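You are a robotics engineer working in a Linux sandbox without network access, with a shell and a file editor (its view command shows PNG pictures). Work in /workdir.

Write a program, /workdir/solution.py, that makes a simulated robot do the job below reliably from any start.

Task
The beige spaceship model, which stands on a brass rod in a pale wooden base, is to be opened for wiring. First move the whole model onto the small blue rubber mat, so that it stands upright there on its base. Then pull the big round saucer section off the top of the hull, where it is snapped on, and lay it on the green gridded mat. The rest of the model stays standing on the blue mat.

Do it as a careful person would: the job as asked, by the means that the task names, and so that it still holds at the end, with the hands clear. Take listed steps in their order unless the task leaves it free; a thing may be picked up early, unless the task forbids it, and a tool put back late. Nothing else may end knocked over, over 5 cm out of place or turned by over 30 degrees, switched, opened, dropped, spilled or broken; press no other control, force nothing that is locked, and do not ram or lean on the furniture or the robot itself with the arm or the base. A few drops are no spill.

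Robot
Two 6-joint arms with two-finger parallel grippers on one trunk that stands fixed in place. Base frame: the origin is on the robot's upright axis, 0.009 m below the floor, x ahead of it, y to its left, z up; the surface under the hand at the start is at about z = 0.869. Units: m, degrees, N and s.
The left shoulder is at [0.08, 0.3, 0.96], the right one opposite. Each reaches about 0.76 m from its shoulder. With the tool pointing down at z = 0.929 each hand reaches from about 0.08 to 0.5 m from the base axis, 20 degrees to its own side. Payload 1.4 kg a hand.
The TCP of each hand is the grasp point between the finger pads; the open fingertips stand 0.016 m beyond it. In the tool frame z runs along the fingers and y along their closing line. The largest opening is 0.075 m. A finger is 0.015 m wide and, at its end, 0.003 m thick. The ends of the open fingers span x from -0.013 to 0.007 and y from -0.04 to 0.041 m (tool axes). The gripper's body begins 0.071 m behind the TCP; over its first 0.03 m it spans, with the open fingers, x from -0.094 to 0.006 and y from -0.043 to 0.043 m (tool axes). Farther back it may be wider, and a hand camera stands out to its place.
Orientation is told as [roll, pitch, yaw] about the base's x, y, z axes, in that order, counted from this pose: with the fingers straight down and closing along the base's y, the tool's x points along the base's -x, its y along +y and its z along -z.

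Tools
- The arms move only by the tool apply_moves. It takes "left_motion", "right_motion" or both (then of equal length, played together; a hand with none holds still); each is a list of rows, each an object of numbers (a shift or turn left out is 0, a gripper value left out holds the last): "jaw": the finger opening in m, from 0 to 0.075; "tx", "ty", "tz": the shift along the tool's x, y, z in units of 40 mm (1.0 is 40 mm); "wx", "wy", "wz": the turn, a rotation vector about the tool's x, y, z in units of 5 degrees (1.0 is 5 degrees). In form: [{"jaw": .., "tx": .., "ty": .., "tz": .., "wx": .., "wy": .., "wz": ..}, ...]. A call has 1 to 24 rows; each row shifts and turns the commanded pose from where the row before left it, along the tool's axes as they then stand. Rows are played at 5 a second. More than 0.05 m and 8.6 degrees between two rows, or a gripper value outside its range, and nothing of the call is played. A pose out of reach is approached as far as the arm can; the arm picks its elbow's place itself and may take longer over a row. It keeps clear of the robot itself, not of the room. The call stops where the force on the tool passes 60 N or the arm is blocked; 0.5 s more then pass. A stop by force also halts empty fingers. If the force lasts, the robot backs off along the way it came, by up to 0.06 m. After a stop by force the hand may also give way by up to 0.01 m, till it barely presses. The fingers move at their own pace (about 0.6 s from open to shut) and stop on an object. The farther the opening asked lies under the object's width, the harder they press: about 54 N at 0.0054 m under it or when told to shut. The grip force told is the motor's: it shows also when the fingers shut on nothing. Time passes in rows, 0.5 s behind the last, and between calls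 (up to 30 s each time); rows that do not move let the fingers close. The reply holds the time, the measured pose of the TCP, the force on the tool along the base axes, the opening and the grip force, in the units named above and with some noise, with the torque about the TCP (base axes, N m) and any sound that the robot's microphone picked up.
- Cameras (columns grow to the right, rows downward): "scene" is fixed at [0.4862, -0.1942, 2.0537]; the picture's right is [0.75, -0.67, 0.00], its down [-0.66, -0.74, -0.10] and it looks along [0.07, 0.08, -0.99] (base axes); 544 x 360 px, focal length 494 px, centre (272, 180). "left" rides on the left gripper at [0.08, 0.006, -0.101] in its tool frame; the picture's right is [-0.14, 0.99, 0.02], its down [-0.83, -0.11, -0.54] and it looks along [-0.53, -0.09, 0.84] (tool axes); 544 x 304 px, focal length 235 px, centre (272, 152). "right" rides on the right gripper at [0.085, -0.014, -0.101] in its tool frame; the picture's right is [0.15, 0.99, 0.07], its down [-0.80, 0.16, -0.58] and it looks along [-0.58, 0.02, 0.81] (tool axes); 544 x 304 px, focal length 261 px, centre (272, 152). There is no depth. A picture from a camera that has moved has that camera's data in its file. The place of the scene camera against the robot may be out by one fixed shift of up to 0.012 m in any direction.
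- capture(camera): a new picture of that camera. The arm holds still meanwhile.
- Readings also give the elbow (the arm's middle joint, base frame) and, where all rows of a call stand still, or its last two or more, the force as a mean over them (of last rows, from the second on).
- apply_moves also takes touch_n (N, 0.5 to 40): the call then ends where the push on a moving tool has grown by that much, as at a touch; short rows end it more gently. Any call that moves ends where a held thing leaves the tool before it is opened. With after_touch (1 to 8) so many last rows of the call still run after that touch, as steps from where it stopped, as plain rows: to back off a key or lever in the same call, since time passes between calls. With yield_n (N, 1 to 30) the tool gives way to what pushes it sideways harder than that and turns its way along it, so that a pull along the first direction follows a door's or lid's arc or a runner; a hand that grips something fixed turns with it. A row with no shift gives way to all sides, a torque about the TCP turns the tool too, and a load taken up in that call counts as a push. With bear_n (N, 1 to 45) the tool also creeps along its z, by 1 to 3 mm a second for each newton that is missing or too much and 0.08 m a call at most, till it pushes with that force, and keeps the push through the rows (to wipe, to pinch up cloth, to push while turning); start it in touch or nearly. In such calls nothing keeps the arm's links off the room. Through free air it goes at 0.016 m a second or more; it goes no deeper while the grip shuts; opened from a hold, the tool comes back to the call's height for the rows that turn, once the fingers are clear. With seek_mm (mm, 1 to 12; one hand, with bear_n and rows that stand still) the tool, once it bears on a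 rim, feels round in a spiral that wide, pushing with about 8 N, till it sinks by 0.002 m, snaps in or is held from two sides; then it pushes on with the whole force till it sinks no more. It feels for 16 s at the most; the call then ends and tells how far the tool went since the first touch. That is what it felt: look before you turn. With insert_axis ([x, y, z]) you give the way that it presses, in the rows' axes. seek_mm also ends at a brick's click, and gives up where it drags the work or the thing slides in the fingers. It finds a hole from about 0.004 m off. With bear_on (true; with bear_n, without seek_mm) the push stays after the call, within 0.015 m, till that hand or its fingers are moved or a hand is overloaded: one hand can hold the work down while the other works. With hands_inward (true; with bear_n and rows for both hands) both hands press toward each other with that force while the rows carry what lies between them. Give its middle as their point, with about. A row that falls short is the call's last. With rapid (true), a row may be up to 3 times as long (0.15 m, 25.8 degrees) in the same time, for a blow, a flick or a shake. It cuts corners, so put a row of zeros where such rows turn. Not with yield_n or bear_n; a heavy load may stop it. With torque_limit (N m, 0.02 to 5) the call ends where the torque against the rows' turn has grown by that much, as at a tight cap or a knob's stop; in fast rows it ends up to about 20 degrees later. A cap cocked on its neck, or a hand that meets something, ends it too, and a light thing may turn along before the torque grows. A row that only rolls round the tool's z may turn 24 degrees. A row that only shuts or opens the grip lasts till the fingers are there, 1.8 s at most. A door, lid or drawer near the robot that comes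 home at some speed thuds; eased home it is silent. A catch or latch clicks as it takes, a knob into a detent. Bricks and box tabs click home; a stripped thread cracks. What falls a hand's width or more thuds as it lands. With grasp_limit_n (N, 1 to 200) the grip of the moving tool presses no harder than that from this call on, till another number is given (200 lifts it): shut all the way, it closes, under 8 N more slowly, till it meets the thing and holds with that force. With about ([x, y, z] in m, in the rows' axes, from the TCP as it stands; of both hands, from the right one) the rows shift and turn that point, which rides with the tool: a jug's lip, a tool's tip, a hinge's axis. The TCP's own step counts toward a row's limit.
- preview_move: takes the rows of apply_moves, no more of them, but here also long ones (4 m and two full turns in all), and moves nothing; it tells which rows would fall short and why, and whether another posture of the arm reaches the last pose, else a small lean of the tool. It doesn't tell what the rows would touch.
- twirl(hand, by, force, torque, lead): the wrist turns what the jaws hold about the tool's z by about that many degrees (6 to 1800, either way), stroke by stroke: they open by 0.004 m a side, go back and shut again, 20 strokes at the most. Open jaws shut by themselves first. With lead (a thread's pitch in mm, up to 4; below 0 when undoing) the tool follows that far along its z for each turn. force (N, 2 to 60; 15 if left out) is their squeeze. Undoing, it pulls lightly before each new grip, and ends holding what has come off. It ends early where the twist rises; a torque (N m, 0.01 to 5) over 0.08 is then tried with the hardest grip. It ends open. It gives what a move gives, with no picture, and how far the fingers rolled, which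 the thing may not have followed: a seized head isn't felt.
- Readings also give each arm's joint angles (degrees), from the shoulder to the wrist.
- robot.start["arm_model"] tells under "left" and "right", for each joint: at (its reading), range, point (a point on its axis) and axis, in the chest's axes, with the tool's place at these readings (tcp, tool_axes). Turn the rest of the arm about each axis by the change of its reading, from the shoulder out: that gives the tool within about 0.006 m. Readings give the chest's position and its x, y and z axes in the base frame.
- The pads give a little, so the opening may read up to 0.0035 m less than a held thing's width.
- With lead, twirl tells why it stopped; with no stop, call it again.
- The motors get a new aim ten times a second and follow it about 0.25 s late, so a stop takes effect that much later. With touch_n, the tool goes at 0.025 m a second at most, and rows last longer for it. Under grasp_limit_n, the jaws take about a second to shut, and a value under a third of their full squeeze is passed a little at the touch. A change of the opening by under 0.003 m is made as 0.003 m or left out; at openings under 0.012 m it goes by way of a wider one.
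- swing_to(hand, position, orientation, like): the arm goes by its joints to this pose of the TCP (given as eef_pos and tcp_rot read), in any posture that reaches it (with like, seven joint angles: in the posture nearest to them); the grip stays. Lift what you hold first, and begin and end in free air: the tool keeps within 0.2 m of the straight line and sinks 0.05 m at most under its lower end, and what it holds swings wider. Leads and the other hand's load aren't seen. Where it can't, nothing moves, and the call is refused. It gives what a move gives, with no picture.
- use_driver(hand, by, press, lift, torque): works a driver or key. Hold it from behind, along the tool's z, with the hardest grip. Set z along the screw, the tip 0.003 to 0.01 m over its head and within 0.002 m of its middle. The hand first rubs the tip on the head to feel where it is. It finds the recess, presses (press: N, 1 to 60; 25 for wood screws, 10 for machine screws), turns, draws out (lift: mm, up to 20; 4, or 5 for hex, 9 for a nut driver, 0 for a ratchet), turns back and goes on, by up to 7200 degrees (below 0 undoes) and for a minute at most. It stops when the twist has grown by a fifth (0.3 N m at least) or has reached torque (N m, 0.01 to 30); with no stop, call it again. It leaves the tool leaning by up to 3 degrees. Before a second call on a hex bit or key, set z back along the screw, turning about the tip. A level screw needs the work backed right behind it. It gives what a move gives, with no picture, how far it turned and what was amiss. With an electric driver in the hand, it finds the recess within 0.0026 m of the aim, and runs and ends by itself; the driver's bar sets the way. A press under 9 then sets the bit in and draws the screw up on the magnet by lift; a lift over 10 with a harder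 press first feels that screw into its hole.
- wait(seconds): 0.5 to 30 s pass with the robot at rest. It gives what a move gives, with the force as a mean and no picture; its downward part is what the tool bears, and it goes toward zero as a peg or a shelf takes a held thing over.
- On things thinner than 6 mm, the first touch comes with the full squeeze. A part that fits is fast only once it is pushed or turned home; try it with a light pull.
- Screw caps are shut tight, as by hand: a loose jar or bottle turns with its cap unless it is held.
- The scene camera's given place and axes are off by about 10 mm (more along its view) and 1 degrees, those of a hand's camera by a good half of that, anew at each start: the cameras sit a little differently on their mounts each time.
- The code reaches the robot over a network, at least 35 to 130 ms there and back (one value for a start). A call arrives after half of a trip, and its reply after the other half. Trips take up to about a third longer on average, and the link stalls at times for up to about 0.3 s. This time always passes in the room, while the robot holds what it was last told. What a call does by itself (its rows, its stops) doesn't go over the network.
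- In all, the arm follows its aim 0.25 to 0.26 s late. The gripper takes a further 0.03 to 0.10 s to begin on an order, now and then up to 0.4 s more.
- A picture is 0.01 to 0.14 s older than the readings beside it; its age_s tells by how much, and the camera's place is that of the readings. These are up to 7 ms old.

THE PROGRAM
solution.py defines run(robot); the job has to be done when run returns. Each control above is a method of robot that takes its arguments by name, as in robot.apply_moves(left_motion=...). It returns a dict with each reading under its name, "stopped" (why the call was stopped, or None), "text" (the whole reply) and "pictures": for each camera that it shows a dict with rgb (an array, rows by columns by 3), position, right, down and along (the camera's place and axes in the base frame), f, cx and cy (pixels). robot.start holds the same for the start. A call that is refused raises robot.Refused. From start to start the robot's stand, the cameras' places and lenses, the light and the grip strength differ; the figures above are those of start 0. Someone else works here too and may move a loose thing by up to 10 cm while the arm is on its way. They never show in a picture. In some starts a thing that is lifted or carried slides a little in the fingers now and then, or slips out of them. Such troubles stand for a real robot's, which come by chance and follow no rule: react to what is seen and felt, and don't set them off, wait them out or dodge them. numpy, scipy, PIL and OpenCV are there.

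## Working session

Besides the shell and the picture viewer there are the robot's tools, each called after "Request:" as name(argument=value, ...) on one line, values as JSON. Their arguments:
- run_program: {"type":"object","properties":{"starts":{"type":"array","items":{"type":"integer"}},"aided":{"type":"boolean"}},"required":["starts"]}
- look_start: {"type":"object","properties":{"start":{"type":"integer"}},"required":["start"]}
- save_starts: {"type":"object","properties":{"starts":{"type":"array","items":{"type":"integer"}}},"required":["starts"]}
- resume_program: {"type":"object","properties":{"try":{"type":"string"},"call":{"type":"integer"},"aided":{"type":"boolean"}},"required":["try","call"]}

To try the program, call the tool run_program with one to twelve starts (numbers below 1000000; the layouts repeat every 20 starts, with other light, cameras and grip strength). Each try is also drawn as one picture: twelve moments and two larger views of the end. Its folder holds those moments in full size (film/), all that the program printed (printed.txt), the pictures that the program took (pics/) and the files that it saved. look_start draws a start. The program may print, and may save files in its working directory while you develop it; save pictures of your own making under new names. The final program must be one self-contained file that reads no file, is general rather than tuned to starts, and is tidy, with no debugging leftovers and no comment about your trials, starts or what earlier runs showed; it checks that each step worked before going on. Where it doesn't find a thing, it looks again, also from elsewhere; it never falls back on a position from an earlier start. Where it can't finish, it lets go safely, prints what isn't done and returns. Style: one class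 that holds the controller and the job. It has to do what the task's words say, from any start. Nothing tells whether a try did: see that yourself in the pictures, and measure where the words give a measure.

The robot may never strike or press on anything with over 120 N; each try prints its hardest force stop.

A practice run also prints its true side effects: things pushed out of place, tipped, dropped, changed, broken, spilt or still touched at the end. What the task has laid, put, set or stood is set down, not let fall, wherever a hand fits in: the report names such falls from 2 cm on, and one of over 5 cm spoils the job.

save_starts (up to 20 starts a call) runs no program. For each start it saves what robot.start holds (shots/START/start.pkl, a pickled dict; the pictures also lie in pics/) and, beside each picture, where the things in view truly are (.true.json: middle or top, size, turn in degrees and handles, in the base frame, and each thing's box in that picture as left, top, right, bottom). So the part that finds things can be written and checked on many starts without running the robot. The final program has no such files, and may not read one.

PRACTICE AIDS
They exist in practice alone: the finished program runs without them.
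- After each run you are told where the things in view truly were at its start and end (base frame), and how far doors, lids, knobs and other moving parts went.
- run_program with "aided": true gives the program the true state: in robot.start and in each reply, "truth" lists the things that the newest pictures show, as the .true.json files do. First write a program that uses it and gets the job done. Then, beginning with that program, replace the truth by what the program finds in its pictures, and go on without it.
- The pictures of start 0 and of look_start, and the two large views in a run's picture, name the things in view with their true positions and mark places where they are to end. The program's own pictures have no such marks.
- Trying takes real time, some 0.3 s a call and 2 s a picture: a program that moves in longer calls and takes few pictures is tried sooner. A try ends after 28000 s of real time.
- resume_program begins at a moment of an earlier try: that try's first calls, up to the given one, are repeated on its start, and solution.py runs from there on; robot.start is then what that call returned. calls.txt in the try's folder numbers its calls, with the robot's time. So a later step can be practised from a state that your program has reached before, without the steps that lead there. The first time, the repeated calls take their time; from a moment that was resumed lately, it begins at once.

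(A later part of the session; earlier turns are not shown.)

```bash
cd /workdir && sed -n 1,460p main.py
```

```text
"""Stand the spaceship model on the blue mat, pull its saucer off and lay that on the green mat.

Poses are 4 x 4 matrices in the base frame; units are m, degrees and N. The model's own frame has
its origin on the bench under the rod, x toward the saucer and z up.
"""
import re
from itertools import product
from types import SimpleNamespace

import cv2
import numpy as np
from scipy.linalg import block_diag
from scipy.optimize import minimize
from scipy.spatial import ConvexHull
from scipy.spatial.transform import Rotation

SIDES = ("left", "right")
OTHER = {"left": "right", "right": "left"}
UP = np.array([0.0, 0.0, 1.0])
JOINTS = [0, 1, 3, 4, 5, 6]              # the third of the seven angles read is a dummy
BENCH_GUESS = 0.862                      # where the search begins; the height is then measured
BENCH_AREA = ((0.2, 1.0), (-0.7, 0.7))
CELL = 0.004                             # of the grid laid over the bench
SEEN = 0.56                              # share of an outline that a picture has to bear out
SEEN_CLOSE = 0.48                        # the same from a hand's camera, which the gripper partly blinds

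OPEN = 0.075
AJAR = 0.034                             # opened wider, the fingers' roots would hook the wire loop
ROD_GRIP = 50
SAUCER_GRIP = 24                         # thin plastic: it does not stand the full squeeze
SAUCER_WEIGHT = 1.0
STEADY_PULL = 13                         # an arm that rests under more strain counts as blocked
MOST_PULL = 24
MOST_PRESS = 20
CARRY_HEIGHT = 0.03
STANDOFF = 0.12                          # a grasp is begun and ended this far back
RIM_GRIP = 0.063                         # from the saucer's middle to the TCP
RIM_CLEAR = 0.148                        # the same, with the fingers drawn clear of it
RIM_ROLL = {"left": -90, "right": 90}    # one finger over the rim and one under it
ROD_HEIGHT = 0.202
ROD_ANGLES = (60, 65, 55, 70, 75, 50, 80, 85, 90)  # to the hull's axis: these lead through the loop

MAT_SIZES = {"blue": (0.19, 0.11, 0.005), "green": (0.30, 0.22, 0.003)}
BASE_TURN = 111.8                        # the wooden base's long side, from the hull's axis
MIDDLE = np.array([-0.02, -0.008, 0.0])  # between the middles of the base and of the whole model
SEAT = np.array([0.113, 0.0, 0.368])     # the saucer's middle while it is snapped on
LYING_HEIGHT = 0.028                     # the same, over the bench, while it lies by itself


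# ---------------------------------------------------------------- geometry

def pose(position=(0, 0, 0), axes=None):
    T = np.eye(4)
    T[:3, 3] = position
    if axes is not None:
        T[:3, :3] = axes
    return T


def turn(axis, degrees):
    return pose(axes=Rotation.from_euler(axis, degrees, degrees=True).as_matrix())


def apply(T, points):
    return np.asarray(points, float) @ T[:3, :3].T + T[:3, 3]


def heading(vector):
    return np.degrees(np.arctan2(vector[1], vector[0]))


def wrap(degrees, period=360):
    return (degrees + period / 2) % period - period / 2


def upright(T):
    return pose(T[:3, 3]) @ turn("z", heading(T[:, 0]))


def difference(A, B):
    """The shift and the rotation vector (radians) that lead from pose A to pose B."""
    return np.r_[B[:3, 3] - A[:3, 3], Rotation.from_matrix(B[:3, :3] @ A[:3, :3].T).as_rotvec()]


def apart(A, B):
    """The distance and the angle between two poses."""
    step = difference(A, B)
    return np.array([np.linalg.norm(step[:3]), np.degrees(np.linalg.norm(step[3:]))])


def displaced(T, step, pivot):
    """A pose turned about the pivot and then shifted; step is as difference gives it."""
    return pose(pivot + step[:3], Rotation.from_rotvec(step[3:]).as_matrix()) @ pose(-pivot) @ T


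def between(A, B, share):
    return displaced(A, share * difference(A, B), A[:3, 3])


def grasp_at(point, azimuth, beyond, dip=0, roll=0):
    """The tool aimed at a point, dip degrees under level, with its TCP that far beyond the point."""
    return (pose(point) @ turn("z", azimuth) @ pose((beyond, 0, 0))
            @ turn("y", 90 + dip) @ turn("z", roll))


def backed(T, distance):
    """The tool drawn back on the level."""
    return pose(-distance * turn("z", heading(T[:, 2]))[:3, 0]) @ T


def raised(T, height):
    return pose(height * UP) @ T


def at_height(T, z):
    return raised(T, z - T[2, 3])


def way_in(T):
    """Poses on the way to a grasp, from its end."""
    return [backed(T, distance) for distance in (0, STANDOFF / 2, STANDOFF)]


def way_up(T):
    """Poses that take the saucer up from its seat and clear of the hull."""
    return [raised(backed(T, distance), 0.055) for distance in (0.04, STANDOFF)]


def ring(centre, radius):
    angles = np.arange(16) * np.pi / 8
    return centre + radius * np.c_[np.cos(angles), np.sin(angles), np.zeros(16)]


def box(xs, ys, zs):
    return np.array(list(product(xs, ys, zs)), float)


# ---------------------------------------------------------------- shapes

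def shape_of(solids, lines=(), least=180):
    """Convex solids (by their corners) and closed lines on them, each with the way it faces.

    least: so many points of its outline have to be in view for it to be known in a picture.
    """
    return SimpleNamespace(
        solids=solids, lines=lines, least=least, corners=np.vstack(solids + [line for line, _ in lines]),
        faces=[np.unique(ConvexHull(solid).equations.round(6), axis=0) for solid in solids])


def rod_at(height):
    """The rod's middle at a height: it leans a little."""
    return np.array([0.009, -0.03, 0.0]) * (0.28 - height) + height * UP


def hull_parts():
    base = apply(pose((0.0015, -0.0085, 0)) @ turn("z", BASE_TURN),
                 box((-0.1055, 0.1055), (-0.057, 0.057), (0, 0.07)))
    rod = np.vstack([ring(rod_at(z), 0.005) for z in np.linspace(0.07, 0.288, 6)])
    angles = np.linspace(0, np.pi, 13)
    across, down = (np.sign(v) * np.abs(v) ** 0.8 for v in (np.cos(angles), np.sin(angles)))
    hull = np.vstack([np.c_[np.full(13, x), width * across, 0.343 - depth * down] for x, width, depth in (
        (-0.2055, 0.02, 0.0225), (-0.16, 0.03, 0.032), (-0.11, 0.033, 0.043), (-0.055, 0.038, 0.0515),
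        (0, 0.04, 0.055), (0.055, 0.039, 0.0535), (0.109, 0.031, 0.043))])
    wings = np.vstack([box((x,), (-y, y), (0.341, 0.343))
                       for x, y in ((-0.001, 0.035), (-0.036, 0.072), (-0.087, 0.0685), (-0.181, 0.024))])
    tape = box((-0.198, -0.143), (-0.01, 0.014), (0.343,))[[0, 1, 3, 2]]
    collar = ring(rod_at(0.288), 0.01)
    return [rod, base, hull, wings], [(base[[1, 3, 7, 5]], UP), (tape, UP), (collar, -UP)]


def saucer_parts(middle):
    def rings(*profile):
        return [ring(middle + z * UP, radius) for radius, z in profile]

    lens = rings((0.111, -0.0035), (0.111, 0.005), (0.07, -0.013), (0.07, 0.0125), (0.03, -0.0205), (0.03, 0.0195))
    dome = rings((0.03, 0.0195), (0.03, 0.0205), (0.015, 0.027))
    band = rings((0.0845, 0.008), (0.0755, 0.01))
    return [np.vstack(lens), np.vstack(dome)], [(line, UP) for line in band]


def whole_parts():
    neck = box((0.004, 0.085), (-0.031, 0.031), (0.343, 0.36))
    (hull, hull_lines), (saucer, saucer_lines) = hull_parts(), saucer_parts(SEAT)
    return hull + saucer + [neck], hull_lines + saucer_lines


def hand_solids(opening):
    """What the gripper covers in its own camera's picture, in the tool frame."""
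    y = opening / 2
    finger = np.vstack([box((-0.01, 0.007), (y, y + 0.003), (0.016,)),
                        box((-0.055, 0.007), (y, y + 0.024), (-0.053,)),
                        box((-0.07, 0.007), (y, y + 0.024), (-0.071, -0.09))])
    return [finger, finger * (1, -1, 1), box((-0.094, 0.008), (-0.05, 0.05), (-0.1, -0.071))]


HULL = shape_of(*hull_parts())
WHOLE = shape_of(*whole_parts())
SAUCER = shape_of(*saucer_parts(np.zeros(3)), least=110)
DISC = shape_of(SAUCER.solids[:1], least=55)  # the saucer, whichever side is up
WIRE = shape_of([box((-0.118, 0.033), (-0.044, 0), (0.1, 0.3)), box((-0.215, -0.08), (-0.005, 0.005), (0.235, 0.3))])
FINGER_EDGE = np.array([(-0.0655, 0.038, -0.071), (-0.0067, 0.038, 0.0135), (0.0074, 0.038, 0.0135),
                        (0.0074, 0.04, 0.0135), (0.0074, 0.045, -0.014), (0.0074, 0.0613, -0.054),
                        (0.0074, 0.0613, -0.071), (0.0074, 0.038, -0.071)])
FINGERS = shape_of([], [(FINGER_EDGE * (1, sign, 1), np.array([1.0, 0, 0])) for sign in (1, -1)])
HAND_BALLS = np.array(  # x, y, z and radius, in the tool frame: fingers, rail, motors and camera
    [(x, y * sign, z, r) for sign in (1, -1) for x, y, z, r in (
        (-0.003, 0.038, 0.009, 0.008), (-0.012, 0.04, -0.022, 0.015),
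        (-0.012, 0.046, -0.06, 0.018), (-0.05, 0.046, -0.06, 0.018))]
    + [(x, y, -0.09, 0.02) for x in (-0.012, -0.044, -0.076) for y in (-0.044, -0.015, 0.015, 0.044)]
    + [(-0.044, 0, -0.13, 0.035), (-0.044, 0, -0.17, 0.04), (0.04, 0, -0.125, 0.012), (0.088, 0, -0.11, 0.022)])


def hidden_by(shape, points, eye):
    """Which points lie behind one of the shape's solids, as seen from the eye."""
    hidden = np.zeros(len(points), bool)
    for faces in shape.faces:
        rate = (eye - points) @ faces[:, :3].T
        cross = -(points @ faces[:, :3].T + faces[:, 3] + 0.0015) / np.where(np.abs(rate) < 1e-9, 1e-9, rate)
        hidden |= np.where(rate < 0, cross, 0).max(1, initial=0) < np.where(rate < 0, 1, cross).min(1, initial=1)
    return hidden


def placed(shape, T):
    """A shape's solids in the base frame; none where its pose isn't known."""
    return [] if T is None else [apply(T, solid) for solid in shape.solids]


def obstacle(shape, T):
    """The face planes of a shape's solids in the base frame."""
    return [faces @ np.linalg.inv(T) for faces in shape.faces]


# ---------------------------------------------------------------- pictures

def camera_pose(picture):
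    axes = Rotation.from_matrix(np.c_[picture["right"], picture["down"], picture["along"]])
    return pose(picture["position"], axes.as_matrix())


def view_of(picture, camera):
    """A picture with its camera's pose, its edges and a mask of the part that may be used."""
    rgb = np.asarray(picture["rgb"], np.float32) / 255
    lab = cv2.GaussianBlur(cv2.cvtColor(rgb, cv2.COLOR_RGB2Lab), (0, 0), 0.9)
    gx, gy = (cv2.Sobel(lab, cv2.CV_32F, *order, scale=0.125) for order in ((1, 0), (0, 1)))
    power = (gx * gx + gy * gy).sum(2)
    noise = float(np.clip(4 * np.percentile(power, 30), 0.1, 1.5))
    # Edge directions are kept as doubled angles, so that polarity and contrast hardly matter.
    grain = np.dstack([(gx * gx - gy * gy).sum(2), 2 * (gx * gy).sum(2)]) / (power + noise)[..., None]
    free = np.zeros(power.shape, np.uint8)
    free[2:-2, 2:-2] = 1
    return SimpleNamespace(rgb=rgb, grain=grain, contrast=np.sqrt(power), free=free, f=picture["f"],
                           eye=camera[:3, 3], axes=camera[:3, :3],
                           centre=np.float32([picture["cx"], picture["cy"]]) - 0.5)


def project(view, points):
    local = (points - view.eye) @ view.axes
    return view.centre + view.f * local[..., :2] / np.maximum(local[..., 2:], 0.005)


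def depth_of(view, points):
    return (points - view.eye) @ view.axes[:, 2]


def sample(image, pixels, how=cv2.INTER_LINEAR):
    return cv2.remap(image, np.ascontiguousarray(pixels, np.float32), None, how)


def without(view, solids, margin=3):
    """The view with the part masked that some solids cover."""
    free = view.free.copy()
    for solid in solids:
        ahead = solid[depth_of(view, solid) > 0.005]
        if len(ahead) > 2:
            border = cv2.convexHull(project(view, ahead).round().astype(np.int32))
            cv2.fillConvexPoly(free, border, 0)
            cv2.polylines(free, [border], True, 0, 2 * margin)
    return SimpleNamespace(**{**vars(view), "free": free})


def outline(view, shape, T, step):
    """Points every few pixels along those edges of a shape that the view would show."""
    corners, eye = apply(T, shape.corners), apply(np.linalg.inv(T), view.eye)
    pixels, depth = project(view, corners), depth_of(view, corners)
    loops, first = [], 0
    for solid in shape.solids:
        ids = first + np.flatnonzero(depth[first:first + len(solid)] > 0.01)
        if len(ids) > 2:
            loops.append(ids[cv2.convexHull(pixels[ids].astype(np.float32), returnPoints=False)[:, 0]])
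        first += len(solid)
    for line, facing in shape.lines:
        ids, ray = first + np.arange(len(line)), eye - line.mean(0)
        if ray @ facing > 0.15 * np.linalg.norm(ray) and depth[ids].min() > 0.01:
            loops.append(ids)
        first += len(line)
    points, along = [np.zeros((0, 3))], [np.zeros((0, 2))]
    for loop in loops:
        lengths = np.linalg.norm(pixels[np.roll(loop, -1)] - pixels[loop], axis=1)
        ends = np.cumsum(lengths)
        at = np.arange(step / 2, ends[-1], step)
        k = np.searchsorted(ends, at)
        a, b, s = loop[k], np.roll(loop, -1)[k], 1 - (ends[k] - at) / lengths[k]
        s = s * depth[a] / (s * depth[a] + (1 - s) * depth[b])
        points.append(corners[a] + s[:, None] * (corners[b] - corners[a]))
        along.append(pixels[b] - pixels[a])
    points, along = np.vstack(points), np.vstack(along)
    pixels = project(view, points)
    keep = (np.abs(pixels - view.centre) < view.centre + 40).all(1)
    keep[keep] = ~hidden_by(shape, apply(np.linalg.inv(T), points[keep]), eye)
    angle = np.arctan2(along[keep, 0], -along[keep, 1])
    return SimpleNamespace(points=points[keep], pixels=pixels[keep], normal=np.c_[np.cos(angle), np.sin(angle)],
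                           grain=np.c_[np.cos(2 * angle), np.sin(2 * angle)])


def match(view, edge, reach):
    """For each outline point, the distance to a like edge in the picture, and the belief in it."""
    offsets = np.arange(-np.ceil(2.5 * reach) - 1, np.ceil(2.5 * reach) + 1.1, 0.5)
    across = edge.pixels[:, None] + offsets[:, None] * edge.normal[:, None]
    likeness = np.maximum((sample(view.grain, across) * edge.grain[:, None]).sum(2), 0)
    likeness *= sample(view.free, across, cv2.INTER_NEAREST)
    contrast = sample(view.contrast, across, cv2.INTER_CUBIC)
    peak = (contrast[:, 1:-1] >= contrast[:, 2:]) & (contrast[:, 1:-1] > contrast[:, :-2])
    weight = (likeness ** 3 * np.sqrt(np.clip(contrast, 0, 6)))[:, 1:-1] * peak
    weight *= np.exp(-0.5 * (offsets[1:-1] / reach) ** 2)
    total = weight.sum(1)
    return weight @ offsets[1:-1] / (total + 1e-9), total / (total + 0.15)


def soft_edges(view, blur):
    return cv2.GaussianBlur(view.grain * view.free[..., None], (0, 0), blur)


def agreement(view, field, edge, steps, pivot):
    """How well an outline lies on the picture's edges after each of many displacements."""
    every = 1 + len(edge.points) // 220
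    levers = (edge.points[::every] - pivot).T.astype(np.float32)
    turns = (view.axes.T @ Rotation.from_rotvec(steps[:, 3:]).as_matrix()).astype(np.float32)
    local = turns @ levers + ((pivot + steps[:, :3] - view.eye) @ view.axes).astype(np.float32)[..., None]
    pixels = (view.f * local[:, :2] / np.maximum(local[:, 2:], 0.005)).transpose(0, 2, 1) + view.centre
    found = sample(field, pixels).reshape(len(steps), -1)
    return found @ edge.grain[::every].astype(np.float32).ravel() / levers.shape[1]


def refine(view, shape, T, guess, pivot, spread):
    """Draw a pose onto the edges near it."""
    for reach in (3, 2, 2, 1.4, 1.4, 1, 1, 1, 1):
        edge = outline(view, shape, T, 3)
        if len(edge.points) < 10:
            break
        gap, belief = match(view, edge, reach)
        slope = np.stack([((project(view, edge.points + 1e-4 * axis) - edge.pixels) * edge.normal).sum(1)
                          for axis in np.eye(3)], 1) * 1e4
        J = np.c_[slope, np.cross(edge.points - pivot, slope)] * spread
        drift = difference(pose(pivot), T @ np.linalg.inv(guess) @ pose(pivot)) / spread
        W = J.T * belief / (2 * reach ** 2)
        T = displaced(T, spread * np.linalg.solve(W @ J + np.eye(6), W @ gap - drift), pivot)
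    return T


def support(view, shape, T):
    """The evidence for a pose, and the share of its visible outline that the picture bears out."""
    edge = outline(view, shape, T, 3)
    if len(edge.points) < 10:
        return 0.0, 0.0
    matched = match(view, edge, 1)[1].sum()
    visible = int(sample(view.free, edge.pixels[None], cv2.INTER_NEAREST).sum())
    return matched - 0.25 * visible, matched / max(visible, shape.least)


def likeliest(view, shape, poses):
    """The pose with the most evidence, and the share of its outline that is borne out."""
    (_, share), T = max(((support(view, shape, T), T) for T in poses), key=lambda item: item[0])
    return T, share


def fit(view, shape, guess, pivot, shift, swing):
    """The likeliest pose near a guess that may be out by shift, and by swing about the pivot."""
    spread = np.r_[np.ones(3) * shift, np.ones(3) * np.radians(swing)]
    edge = outline(view, shape, guess, 6)
    if len(edge.points) < 15:
        return guess, 0.0
    random = np.random.default_rng(0)
    draws = random.normal(size=(12000, 6))
    for blur, keep, scatter in ((3.5, 120, 0.25), (2.2, 80, 0.12), (1.2, 300, 0)):
        score = agreement(view, soft_edges(view, blur), edge, draws * spread, pivot)
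        draws = draws[np.argsort(0.003 * (draws ** 2).sum(1) - score)[:keep]]
        if scatter:
            draws = np.vstack([draws, np.repeat(draws, 50, 0) + scatter * random.normal(size=(50 * keep, 6))])
    results = [refine(view, shape, guess, guess, pivot, spread)]
    while len(draws) and len(results) < 7:
        results.append(refine(view, shape, displaced(guess, draws[0] * spread, pivot), guess, pivot, spread))
        draws = draws[np.linalg.norm(draws - draws[0], axis=1) > 0.8]
    return likeliest(view, shape, results)


def search(view, shape, height, tilt):
    """The likeliest pose of the standing model anywhere on the bench."""
    field, tile = soft_edges(view, 3), 0.2
    offsets = np.linspace(-tile / 2, tile / 2, 19)
    steps = np.c_[box(offsets, offsets, (0,)), np.zeros((len(offsets) ** 2, 3))]
    found = []
    for x, y in product(*(np.arange(low + tile / 2, high, tile) for low, high in BENCH_AREA)):
        here = []
        for azimuth in range(0, 360, 8):
            T = pose((x, y, height)) @ turn("z", azimuth)
            edge = outline(view, shape, T, 12)
            if len(edge.points) > 25:
                score = agreement(view, field, edge, steps, T[:3, 3]) * np.sqrt(len(edge.points))
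                here.append((score.max(), pose(steps[score.argmax(), :3]) @ T))
        found += sorted(here, key=lambda item: -item[0])[:3]
    best = sorted(found, key=lambda item: -item[0])[:6]
    fits = [fit(view, shape, T, apply(T, shape.corners.mean(0)), 0.014, (tilt, tilt, 5))[0] for _, T in best]
    return likeliest(view, shape, fits) if fits else (None, 0.0)


def bench_grid(height):
    x, y = np.meshgrid(*(np.arange(low, high, CELL) for low, high in BENCH_AREA))
    return np.dstack([x, y, np.full(x.shape, height)])


def find_disc(view, height):
    """The pose of a saucer that lies anywhere: a round patch, paler than the bench; or None."""
    grid = bench_grid(height)
    pixels = project(view, grid)
    rgb, free = sample(cv2.GaussianBlur(view.rgb, (0, 0), 1.2), pixels), sample(view.free, pixels) > 0
    if not free.any():
        return None
    paleness = rgb.min(2) / (rgb.max(2) + 0.3)
    votes = np.sign(paleness - np.median(paleness[free]) - 0.06) * free
    radius = np.hypot(*np.meshgrid(*[np.arange(-40, 41) * CELL] * 2))
    kernel = np.where(radius < 0.105, 1.0, -0.3 * ((radius > 0.12) & (radius < 0.15)))
    score = cv2.filter2D(votes, -1, kernel, borderType=cv2.BORDER_CONSTANT)
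    for _ in range(4):
        place = grid.reshape(-1, 3)[score.argmax()]
        T, share = fit(view, DISC, pose(place), place, (0.015, 0.015, 0.004), (9, 9, 8))
        inside = free & (np.linalg.norm(grid - T[:3, 3], axis=2) < 0.1)
        if share > SEEN + 0.2 and votes[inside].sum() > 0.5 * max(inside.sum(), 1000):
            return T
        score[np.linalg.norm(grid - place, axis=2) < 0.08] = -np.inf
    return None


def find_mat(view, colour, height, known):
    """A mat's place, heading and scale from the pixels of its colour; None where it isn't seen.

    Masked pixels count neither way. A known mat that is mostly hidden is taken to have moved
    only where its colour shows outside its old outline.
    """
    red, green, blue = np.log(cv2.GaussianBlur(view.rgb, (0, 0), 0.7) + 0.02).transpose(2, 0, 1)
    margins = ((blue - red - 0.2, green - red - 0.05, blue - green) if colour == "blue"
               else (green - red - 0.02, green - blue - 0.04, 2 * green - red - blue - 0.2))
    grid = bench_grid(height)
    votes = sample(np.clip(np.min(margins, axis=0) / 0.05, -1, 1) * view.free, project(view, grid))
    size = np.array(MAT_SIZES[colour][:2])

    def cover(mat, x, y):
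        c, s = np.cos(np.radians(mat[2])), np.sin(np.radians(mat[2]))
        u, v = c * (x - mat[0]) + s * (y - mat[1]), c * (y - mat[1]) - s * (x - mat[0])
        return np.prod([np.clip((half - np.abs(w)) / CELL + 0.5, 0, 1)
                        for half, w in zip(mat[3] * size / 2, (u, v))], axis=0) * CELL ** 2 / size.prod()
```

```bash
cd /workdir && sed -n 460,900p main.py
```

```text
                        for half, w in zip(mat[3] * size / 2, (u, v))], axis=0) * CELL ** 2 / size.prod()

    def score(mat, lowest=-1):
        return float((cover(mat, grid[..., 0], grid[..., 1]) * np.maximum(votes, lowest)).sum())

    scale = 1.0 if known is None else known[3]
    patch = np.meshgrid(*[np.arange(-50, 51) * CELL] * 2)
    places = []
    for angle in range(0, 180, 6):
        _, value, _, at = cv2.minMaxLoc(cv2.filter2D(votes, -1, cover((0, 0, angle, scale), *patch),
                                                     borderType=cv2.BORDER_CONSTANT)
                                        - cv2.filter2D(np.maximum(votes, 0), -1,
                                                       cover((0, 0, angle, 1.5 * scale), *patch)
                                                       - cover((0, 0, angle, 1.15 * scale), *patch)))
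        places.append((value, np.r_[grid[at[1], at[0], :2], angle, scale]))
    start = max(places, key=lambda item: item[0])[1]
    unit = np.array([0.01, 0.01, 4, 0.05 if known is None else 0.0])
    mat = start + unit * minimize(lambda d: 0.001 * d @ d - score(start + unit * d), np.zeros(4),
                                  method="Powell", options={"xtol": 0.02, "ftol": 1e-3}).x
    mat[3] = np.clip(mat[3], 0.88, 1.12)
    if known is None:
        return mat if score(mat) > 0.5 else None
    if score(mat) > max(score(known) + 0.03, 0.05) and (score(mat) > 0.3 or score(mat, 0) > score(known, 0) + 0.02):
        return mat
    return known if score(known) > -0.03 or score(known, 0) > 0.03 else None


def mat_pose(mat, height):
    return pose((mat[0], mat[1], height)) @ turn("z", mat[2])


# ---------------------------------------------------------------- arms

def links_of(model, chest):
    """An arm's kinematics as its readings have them."""
    axes = np.array(model["axis"])[JOINTS] @ chest[:3, :3].T
    tool = Rotation.from_matrix(np.transpose(model["tool_axes"])).as_matrix()
    return SimpleNamespace(at=np.array(model["at"])[JOINTS], limits=np.array(model["range"])[JOINTS].T,
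                           points=apply(chest, np.array(model["point"])[JOINTS]),
                           axes=axes / np.linalg.norm(axes, axis=1)[:, None], tool=chest @ pose(model["tcp"], tool))


def arm_of(model, chest):
    """An arm's kinematics, to be corrected by what its camera shows, and the state of its control.

    aim: the joint angles wanted; command: those told to the soft joints, which also hold the
    bias (steady error) and the give under load (the upward force that the tool is to exert).
    """
    nominal = links_of(model, chest)
    return SimpleNamespace(**vars(nominal), nominal=nominal, camera=None,
                           aim=nominal.at, command=nominal.at, bias=np.zeros(6), load=0.0)


def chain(arm, q):
    """The tool's pose, and a point on each joint's axis and the axis itself."""
    T, points, axes = np.eye(4), [], []
    turns = Rotation.from_rotvec(arm.axes * np.radians(q - arm.at)[:, None]).as_matrix()
    for point, axis, R in zip(arm.points, arm.axes, turns):
        points.append(apply(T, point))
        axes.append(T[:3, :3] @ axis)
        T = T @ pose(point - R @ point, R)
    return T @ arm.tool, np.array(points), np.array(axes)


def forward(arm, q):
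    return chain(arm, q)[0]


def jacobian(arm, q):
    """The tool's pose, and its shift and turn for a radian of each joint."""
    tool, points, axes = chain(arm, q)
    return tool, np.c_[np.cross(axes, tool[:3, 3] - points), axes].T


def first_doubt(arm):
    """The covariance of an arm's errors: the zero of each joint (radians), and a shift of the whole.

    The tool's place is read best while it points down; its wrist joints are the least exact.
    """
    spread = np.diag(np.r_[np.radians([0.8, 0.7, 0.7, 3, 3, 3]), 0.007, 0.007, 0.007])
    spread[6:, :6] = -jacobian(arm, np.array([0, 15, 108, 57, 90, 0]))[1][:3] @ spread[:6, :6]
    return spread @ spread.T


def inverse(arm, T, q=None):
    """The joint angles for a tool pose, nearest to q; None where it is out of reach."""
    if q is None:
        wrist = apply(T, (-0.044, 0, -0.166)) - arm.points[0]
        q = np.array([arm.axes[0, 2] * heading(wrist), 10, 110, -20, 90, 0])
    weights = np.array([1, 1, 1, 0.2, 0.2, 0.2])
    for _ in range(40):
        tool, J = jacobian(arm, q)
        error, J = weights * difference(tool, T), weights[:, None] * J
        if np.linalg.norm(error) < 2e-4:
            return q
        step = np.degrees(J.T @ np.linalg.solve(J @ J.T + 3e-5 * np.eye(6), error))
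        q = np.clip(q + step * min(1, 25 / np.abs(step).max()), *arm.limits)
    return None


def easy(arm, q):
    """Whether a posture leaves room for corrections and for the joints' give."""
    return q is not None and bool(np.all((q > arm.limits[0] + (40, 25, 34, 14, 16, 5))
                                         & (q < arm.limits[1] - (60, 10, 9, 6, 16, 5))))


def give(arm, q, load):
    """The lead that the joints' command needs for the tool to press upward with that force."""
    return np.degrees(jacobian(arm, q)[1][2] * load / (80, 80, 80, 10, 10, 10))


def balls(arm, q):
    """Balls (x, y, z, radius) that fill the hand and the links."""
    tool, points, axes = chain(arm, q)
    wrist = apply(tool, (-0.044, 0, -0.166))
    motor = wrist + 0.062 * axes[4] * np.sign((points[4] - wrist) @ axes[4])
    links = np.vstack([np.linspace(points[1], points[2], 5)[1:], np.linspace(points[2], points[3], 6)[1:], motor])
    return np.vstack([np.c_[apply(tool, HAND_BALLS[:, :3]), HAND_BALLS[:, 3]],
                      np.c_[links, np.full(len(links), 0.037)]])


def clearance(own, obstacles, others=None):
    """The least gap between an arm's balls and convex obstacles or another arm's balls."""
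    gaps = [((own[:, :3] @ faces[:, :3].T + faces[:, 3]).max(1) - own[:, 3]).min() for faces in obstacles]
    if others is not None:
        gaps.append((np.linalg.norm(own[:, None, :3] - others[:, :3], axis=2) - own[:, 3:] - others[:, 3]).min())
    return min(gaps, default=1.0)


def paced(arm, path, speed, least):
    """One posture a row along a joint path, at speed (m a row), easing in and out."""
    poses = [forward(arm, q) for q in path]
    costs = [max(*(apart(a, b) / (speed, min(7, 300 * speed))), np.abs(p - q).max() / 8, 1e-6)
             for a, b, p, q in zip(poses, poses[1:], path, path[1:])]
    marks = np.r_[0, np.cumsum(costs)]
    count = max(least, int(np.ceil(marks[-1])) + (2 if marks[-1] > 1 else 0))
    paces = np.minimum(np.minimum(np.arange(count) + 1, count - np.arange(count)), 3)
    at = marks[-1] * np.cumsum(paces) / paces.sum()
    return np.transpose([np.interp(at, marks, angles) for angles in np.transpose(path)])


def row_between(A, B):
    step = difference(np.eye(4), np.linalg.inv(A) @ B)
    return dict(zip(("tx", "ty", "tz", "wx", "wy", "wz"),
                    map(float, np.r_[step[:3] / 0.04, np.degrees(step[3:]) / 5])))


def advance(arm, aim, bias, load):
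    """Set the next state of an arm's control, and give the rows that lead there."""
    command = np.clip(aim + bias + give(arm, aim, load), arm.limits[0] + 1, arm.limits[1] - 1)
    parts = 1 + int(max(apart(forward(arm, arm.command), forward(arm, command)) / (0.047, 8.2)))
    poses = [forward(arm.nominal, q) for q in np.linspace(arm.command, command, parts + 1)]
    arm.aim, arm.command, arm.bias, arm.load = aim, command, bias, load
    return list(map(row_between, poses, poses[1:]))


class ModelOpener:
    """The controller and the job.

    Every step ends with its load set down and the hands empty, whether it has worked or not.
    A RuntimeError, raised between two steps, tells that the job cannot go on.
    """

    def __init__(self, robot):
        self.robot = robot
        self.reading = robot.start
        chest = pose(self.reading["chest position"], np.transpose(self.reading["chest axes"]))
        self.arms = {side: arm_of(self.reading["arm_model"][side], chest) for side in SIDES}
        self.scene_fix = np.eye(4)  # corrects the scene camera's given pose
        self.doubt = block_diag(np.diag([0.02, 0.02, 0.007]) ** 2, *map(first_doubt, self.arms.values()))
        self.bench = BENCH_GUESS
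        self.model = None           # the model's pose, and its shape with or without the saucer
        self.shape = WHOLE
        self.saucer = None          # the saucer's pose where it lies by itself
        self.mats = {"blue": None, "green": None}
        self.held = {}              # "rod" or "saucer", for each hand that is shut on one

    # ------------------------------------------------------------ moving

    def read_tool(self, side):
        axes = Rotation.from_euler("xyz", self.reading[side + "_tcp_rot"], degrees=True).as_matrix()
        return pose(self.reading[side + "_eef_pos"], axes @ np.diag([-1.0, 1, -1]))

    def joints(self, side):
        read = np.array(self.reading[side + "_joint angles"])[JOINTS]
        exact = inverse(self.arms[side].nominal, self.read_tool(side), read)
        return read if exact is None else exact

    def tool(self, side):
        return forward(self.arms[side], self.joints(side))

    def aimed(self, side):
        return forward(self.arms[side], self.arms[side].aim)

    def play(self, rows, **limits):
        """Play the rows given for one arm or for both. False where they were cut short."""
        try:
            self.reading = self.robot.apply_moves(**{side + "_motion": rows[side] for side in rows}, **limits)
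            upset = SIDES if self.reading["stopped"] else rows if "out of reach" in self.reading["text"] else ()
        except self.robot.Refused:
            upset = rows
        for side in upset:
            self.resume(side)
        return not upset

    def resume(self, side):
        """Take up control from where the arm has come to rest. A stop takes its load off."""
        arm = self.arms[side]
        if self.reading["stopped"] or not self.gripping(side):
            arm.load = 0.0
        arm.aim, arm.bias = self.joints(side), np.zeros(6)
        arm.command = arm.aim + give(arm, arm.aim, arm.load)

    def follow(self, side, path, speed, load=None):
        """Lead the arm through postures while its load changes evenly. False where it was stopped.

        A load of zero takes all strain off the arm, its bias too.
        """
        arm = self.arms[side]
        bias, load = arm.bias * (load != 0), arm.load if load is None else load
        aims = paced(arm, [arm.aim, *path], speed, 1 + int(abs(load - arm.load) / 0.7))
        ramps = [np.linspace(*ends, len(aims) + 1)[1:] for ends in ((arm.bias, bias), (arm.load, load))]
        rows = [row for state in zip(aims, *ramps) for row in advance(arm, *state)] + [{"tx": 0.0}]
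        return all(self.play({side: rows[first:first + 24]}) for first in range(0, len(rows), 24))

    def move(self, side, target, speed=0.02, load=None):
        """Move the tool in a straight line. False where it does not get all the way."""
        arm, start = self.arms[side], self.aimed(side)
        count = 1 + int(max(apart(start, target) / (0.01, 3)))
        path = [arm.aim]
        for share in np.arange(1, count + 1) / count:
            q = inverse(arm, between(start, target, share), path[-1])
            if q is None:
                break
            path.append(q)
        return self.follow(side, path, speed, load) and len(path) > count

    def insist(self, side, target, speed, load=None):
        """Move what a hand holds, and take the move up again where it was cut short."""
        return any(self.gripping(side) and self.move(side, target, speed, load) for _ in range(3))

    def bear(self, side, load):
        return self.follow(side, [self.arms[side].aim], 0.02, load)

    def settle(self, side, within=0.002):
        """Trim the command till the tool is where it is wanted."""
        arm = self.arms[side]
        for _ in range(2):
            if np.all(apart(self.tool(side), self.aimed(side)) < (within, 1.2)):
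                break
            arm.bias = arm.bias + 0.8 * np.clip(arm.aim - self.joints(side), -4, 4)
            if not self.follow(side, [arm.aim], 0.02):
                return False
        return True

    def set_jaw(self, side, opening, force=ROD_GRIP):
        return any(self.play({side: [{"jaw": opening}, {"tx": 0.0}]}, grasp_limit_n=force) for _ in range(2))

    def gripping(self, side):
        return (side in self.held and self.reading[side + "_grasp_force"] > 5
                and 0.004 < self.reading[side + "_grip_width"] < 0.045)

    def obstacles(self):
        """What an arm has to keep off: the bench, the model, its wires and a saucer that lies about."""
        found = [np.array([[0, 0, 1, -self.bench]])]
        for shape, T in ((self.shape, self.model), (WIRE, self.model), (SAUCER, self.saucer)):
            if T is not None:
                found += obstacle(shape, T)
        return found

    def folded(self, side, azimuth, bends):
        """A posture by its turn to the arm's own side and the bends of shoulder, elbow and wrist."""
        outward = 1 if side == "left" else -1
        return np.array([self.arms[side].axes[0, 2] * outward * azimuth, *bends, 90, 0])

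    def tucked(self, side):
        """Postures with the hand drawn in toward the shoulder, those turned outward first."""
        return [self.folded(side, azimuth, bends) for azimuth in (50, 70, 30, 90, 10, -10, -30, -50, -70)
                for bends in ((-45, 145, 10), (-45, 165, -20), (-40, 115, 35))]

    def route(self, side, goal):
        """The shortest of some joint paths to a posture that keeps clear of things, or None."""
        arm, other = self.arms[side], self.arms[OTHER[side]]
        obstacles, others = self.obstacles(), balls(other, other.aim)

        def gap(q):
            return clearance(balls(arm, q), obstacles, others)

        def length(stops):
            return (np.abs(np.diff(stops, axis=0)) * (1, 1, 1, 0.6, 0.5, 0.3)).max(1).sum()

        vias = [np.r_[q[:5], roll] for q in self.tucked(side) for roll in (arm.aim[5], goal[5])]
        near_start, near_goal = (sorted(vias, key=lambda q: length([end, q]))[:10] for end in (arm.aim, goal))
        ways = [[arm.aim, *via, goal] for via in [(), *zip(vias), *product(near_start, near_goal)]]
        for margin in (0.035, 0.012):
            need = min(margin, gap(arm.aim) - 0.002, gap(goal) - 0.002)
            for stops in sorted(ways, key=lambda way: length(way) + 5 * len(way)):
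                path = np.vstack([np.linspace(a, b, 2 + int(np.abs(b - a).max() / 3))[1:]
                                  for a, b in zip(stops, stops[1:])])
                if all(gap(q) >= need for q in path):
                    return path
        return None

    def astray(self, side):
        """Whether a free arm rests farther from its command than friction would leave it."""
        arm = self.arms[side]
        return np.any(apart(forward(arm, arm.command), self.tool(side)) > (0.025, 2.5))

    def travel(self, side, goal):
        """Bring an empty hand to a posture through free air."""
        for _ in range(2):
            if self.astray(side):
                self.resume(side)
            path = None if goal is None else self.route(side, goal)
            if path is None or not self.follow(side, path, 0.04, 0.0):
                return False
            if not self.astray(side):
                break
        return True

    def park(self, side, also_clear_of=()):
        """Draw an arm in, well away from the model and from other poses that it will take."""
        arm, obstacles = self.arms[side], self.obstacles()[1:]
        for T in also_clear_of:
            obstacles += obstacle(self.shape, T) + obstacle(WIRE, T)
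        places = sorted(self.tucked(side), key=lambda q: -min(clearance(balls(arm, q), obstacles), 0.12))
        return np.abs(places[0] - arm.aim).max() < 1 or any(self.travel(side, q) for q in places[:4])

    def park_both(self):
        for side in reversed(SIDES):
            self.park(side)

    # ------------------------------------------------------------ seeing

    def calibrate(self, side):
        """Find where a hand's camera truly sits, from its picture of the open fingers."""
        arm, best = self.arms[side], 0.0
        for _ in range(3):
            picture, tool = self.robot.capture(camera=side)["pictures"][side], self.read_tool(side)
            view = view_of(picture, camera_pose(picture))
            seen, share = fit(view, FINGERS, tool, view.eye, 0.005, 0.15)
            if share > best:
                best, arm.camera = share, np.linalg.inv(seen) @ camera_pose(picture)
            if best > SEEN_CLOSE:
                return
            self.follow(side, [arm.aim - (0, 0, 10, 10, 0, 0)], 0.04)
        raise RuntimeError(f"the {side} camera does not show the fingers")

    def look(self, camera):
        """A new view, with the robot's own parts masked."""
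        picture = self.robot.capture(camera=camera)["pictures"][camera]
        if camera == "scene":
            view, solids = view_of(picture, self.scene_fix @ camera_pose(picture)), []
        else:
            tool = self.tool(camera)
            view = view_of(picture, tool @ self.arms[camera].camera)
            solids = [apply(tool, solid) for solid in hand_solids(self.reading[camera + "_grip_width"])]
        return without(view, solids)

    def views(self):
        """Ever more views of the bench: from the scene camera, then from the hands."""
        yield "scene", self.look("scene")
        self.park_both()
        yield "scene", self.look("scene")
        for azimuth, side in product((0, -30, 25), reversed(SIDES)):
            if self.travel(side, self.folded(side, azimuth, (-40, 110, 80))):
                yield side, self.look(side)

    def register(self, side):
        """Find the model with a hand's camera, and correct that arm and the scene camera by it.

        A Kalman filter shares the mismatch out. Gives the tool's pose in the model's frame, or None.
        """
        arm, first = self.arms[side], 3 + 9 * SIDES.index(side)
        tool, J = jacobian(arm, self.joints(side))
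        H = np.zeros((6, len(self.doubt)))
        H[:, :3], H[:, first:first + 9] = -np.eye(6, 3), np.c_[J, np.eye(6, 3)]
        self.doubt[first + 6:first + 9, first + 6:first + 9] += 0.002 ** 2 * np.eye(3)
        expected = H @ self.doubt @ H.T + np.diag([0.002, 0.002, 0.004, 0.016, 0.016, 0.016]) ** 2
        spread = np.sqrt(np.diag(expected))
        seen, share = fit(self.look(side), self.shape, self.model, tool[:3, 3],
                          spread[:3] + 0.002, np.degrees(spread[3:]))
        if share < SEEN_CLOSE:
            return None
        relative = np.linalg.inv(seen) @ tool
        gain = self.doubt @ H.T @ np.linalg.inv(expected)
        step = gain @ difference(tool, self.model @ relative)
        self.doubt -= gain @ H @ self.doubt
        zeros, shift = np.split(step[first:first + 9], [6])
        arm.at, arm.points, arm.tool = arm.at - np.degrees(zeros), arm.points + shift, pose(shift) @ arm.tool
        self.scene_fix, self.model = pose(step[:3]) @ self.scene_fix, pose(step[:3]) @ self.model
        self.bench += step[2]
        for colour, mat in self.mats.items():
            if mat is not None:
                self.mats[colour] = mat + np.r_[step[:2], 0, 0]
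        return relative

    def see_model(self, camera, view):
        """Find the standing model in a view: near its last place, else anywhere on the bench."""
        first, share = self.model is None, 0.0
        tilt = 3 if camera != "scene" else 0.8 if first else 0.15
        if not first:
            T, share = fit(view, self.shape, self.model, self.model[:3, 3], (0.012, 0.012, 0.004), (tilt, tilt, 3))
        if share < SEEN + 0.1:
            T, share = search(view, self.shape, self.bench, max(tilt, 0.5))
        if share < SEEN or support(view, HULL, T)[1] < SEEN - 0.1:
            return False
        self.model = upright(T)
        if first and camera == "scene":
            self.model[2, 3] = self.bench
            self.scene_fix = self.model @ np.linalg.inv(T)
        return True

    def unhidden(self, camera, view, solids):
        """A view without what the arms and some solids hide in it."""
        cube = box(*[(-1, 1)] * 3)
        return without(view, solids + [ball[:3] + (ball[3] + 0.004) * cube for side in SIDES if side != camera
                                       for ball in balls(self.arms[side], self.joints(side))])

    def see_mat(self, colour, camera, view):
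        view = self.unhidden(camera, view, placed(self.shape, self.model) + placed(SAUCER, self.saucer))
        mat = find_mat(view, colour, self.bench + MAT_SIZES[colour][2], self.mats[colour])
        if mat is not None:
            self.mats[colour] = mat
        return mat is not None

    def see_saucer(self, camera, view):
        """Find the saucer once it has been pulled: by itself, or left lying on the hull."""
        seat = self.model @ pose(SEAT)
        if fit(view, SAUCER, seat, seat[:3, 3], 0.005, (2, 2, 8))[1] > SEEN + 0.1:
            self.shape, self.saucer = WHOLE, None
            return True
        view, share = self.unhidden(camera, view, placed(HULL, self.model)), 0.0
        if self.saucer is not None:
            T, share = fit(view, SAUCER, self.saucer, self.saucer[:3, 3], (0.015, 0.015, 0.004), (8, 8, 8))
        if share < SEEN:
            T = find_disc(view, self.bench + LYING_HEIGHT)
        if T is not None:
            self.saucer = T
        return T is not None
```

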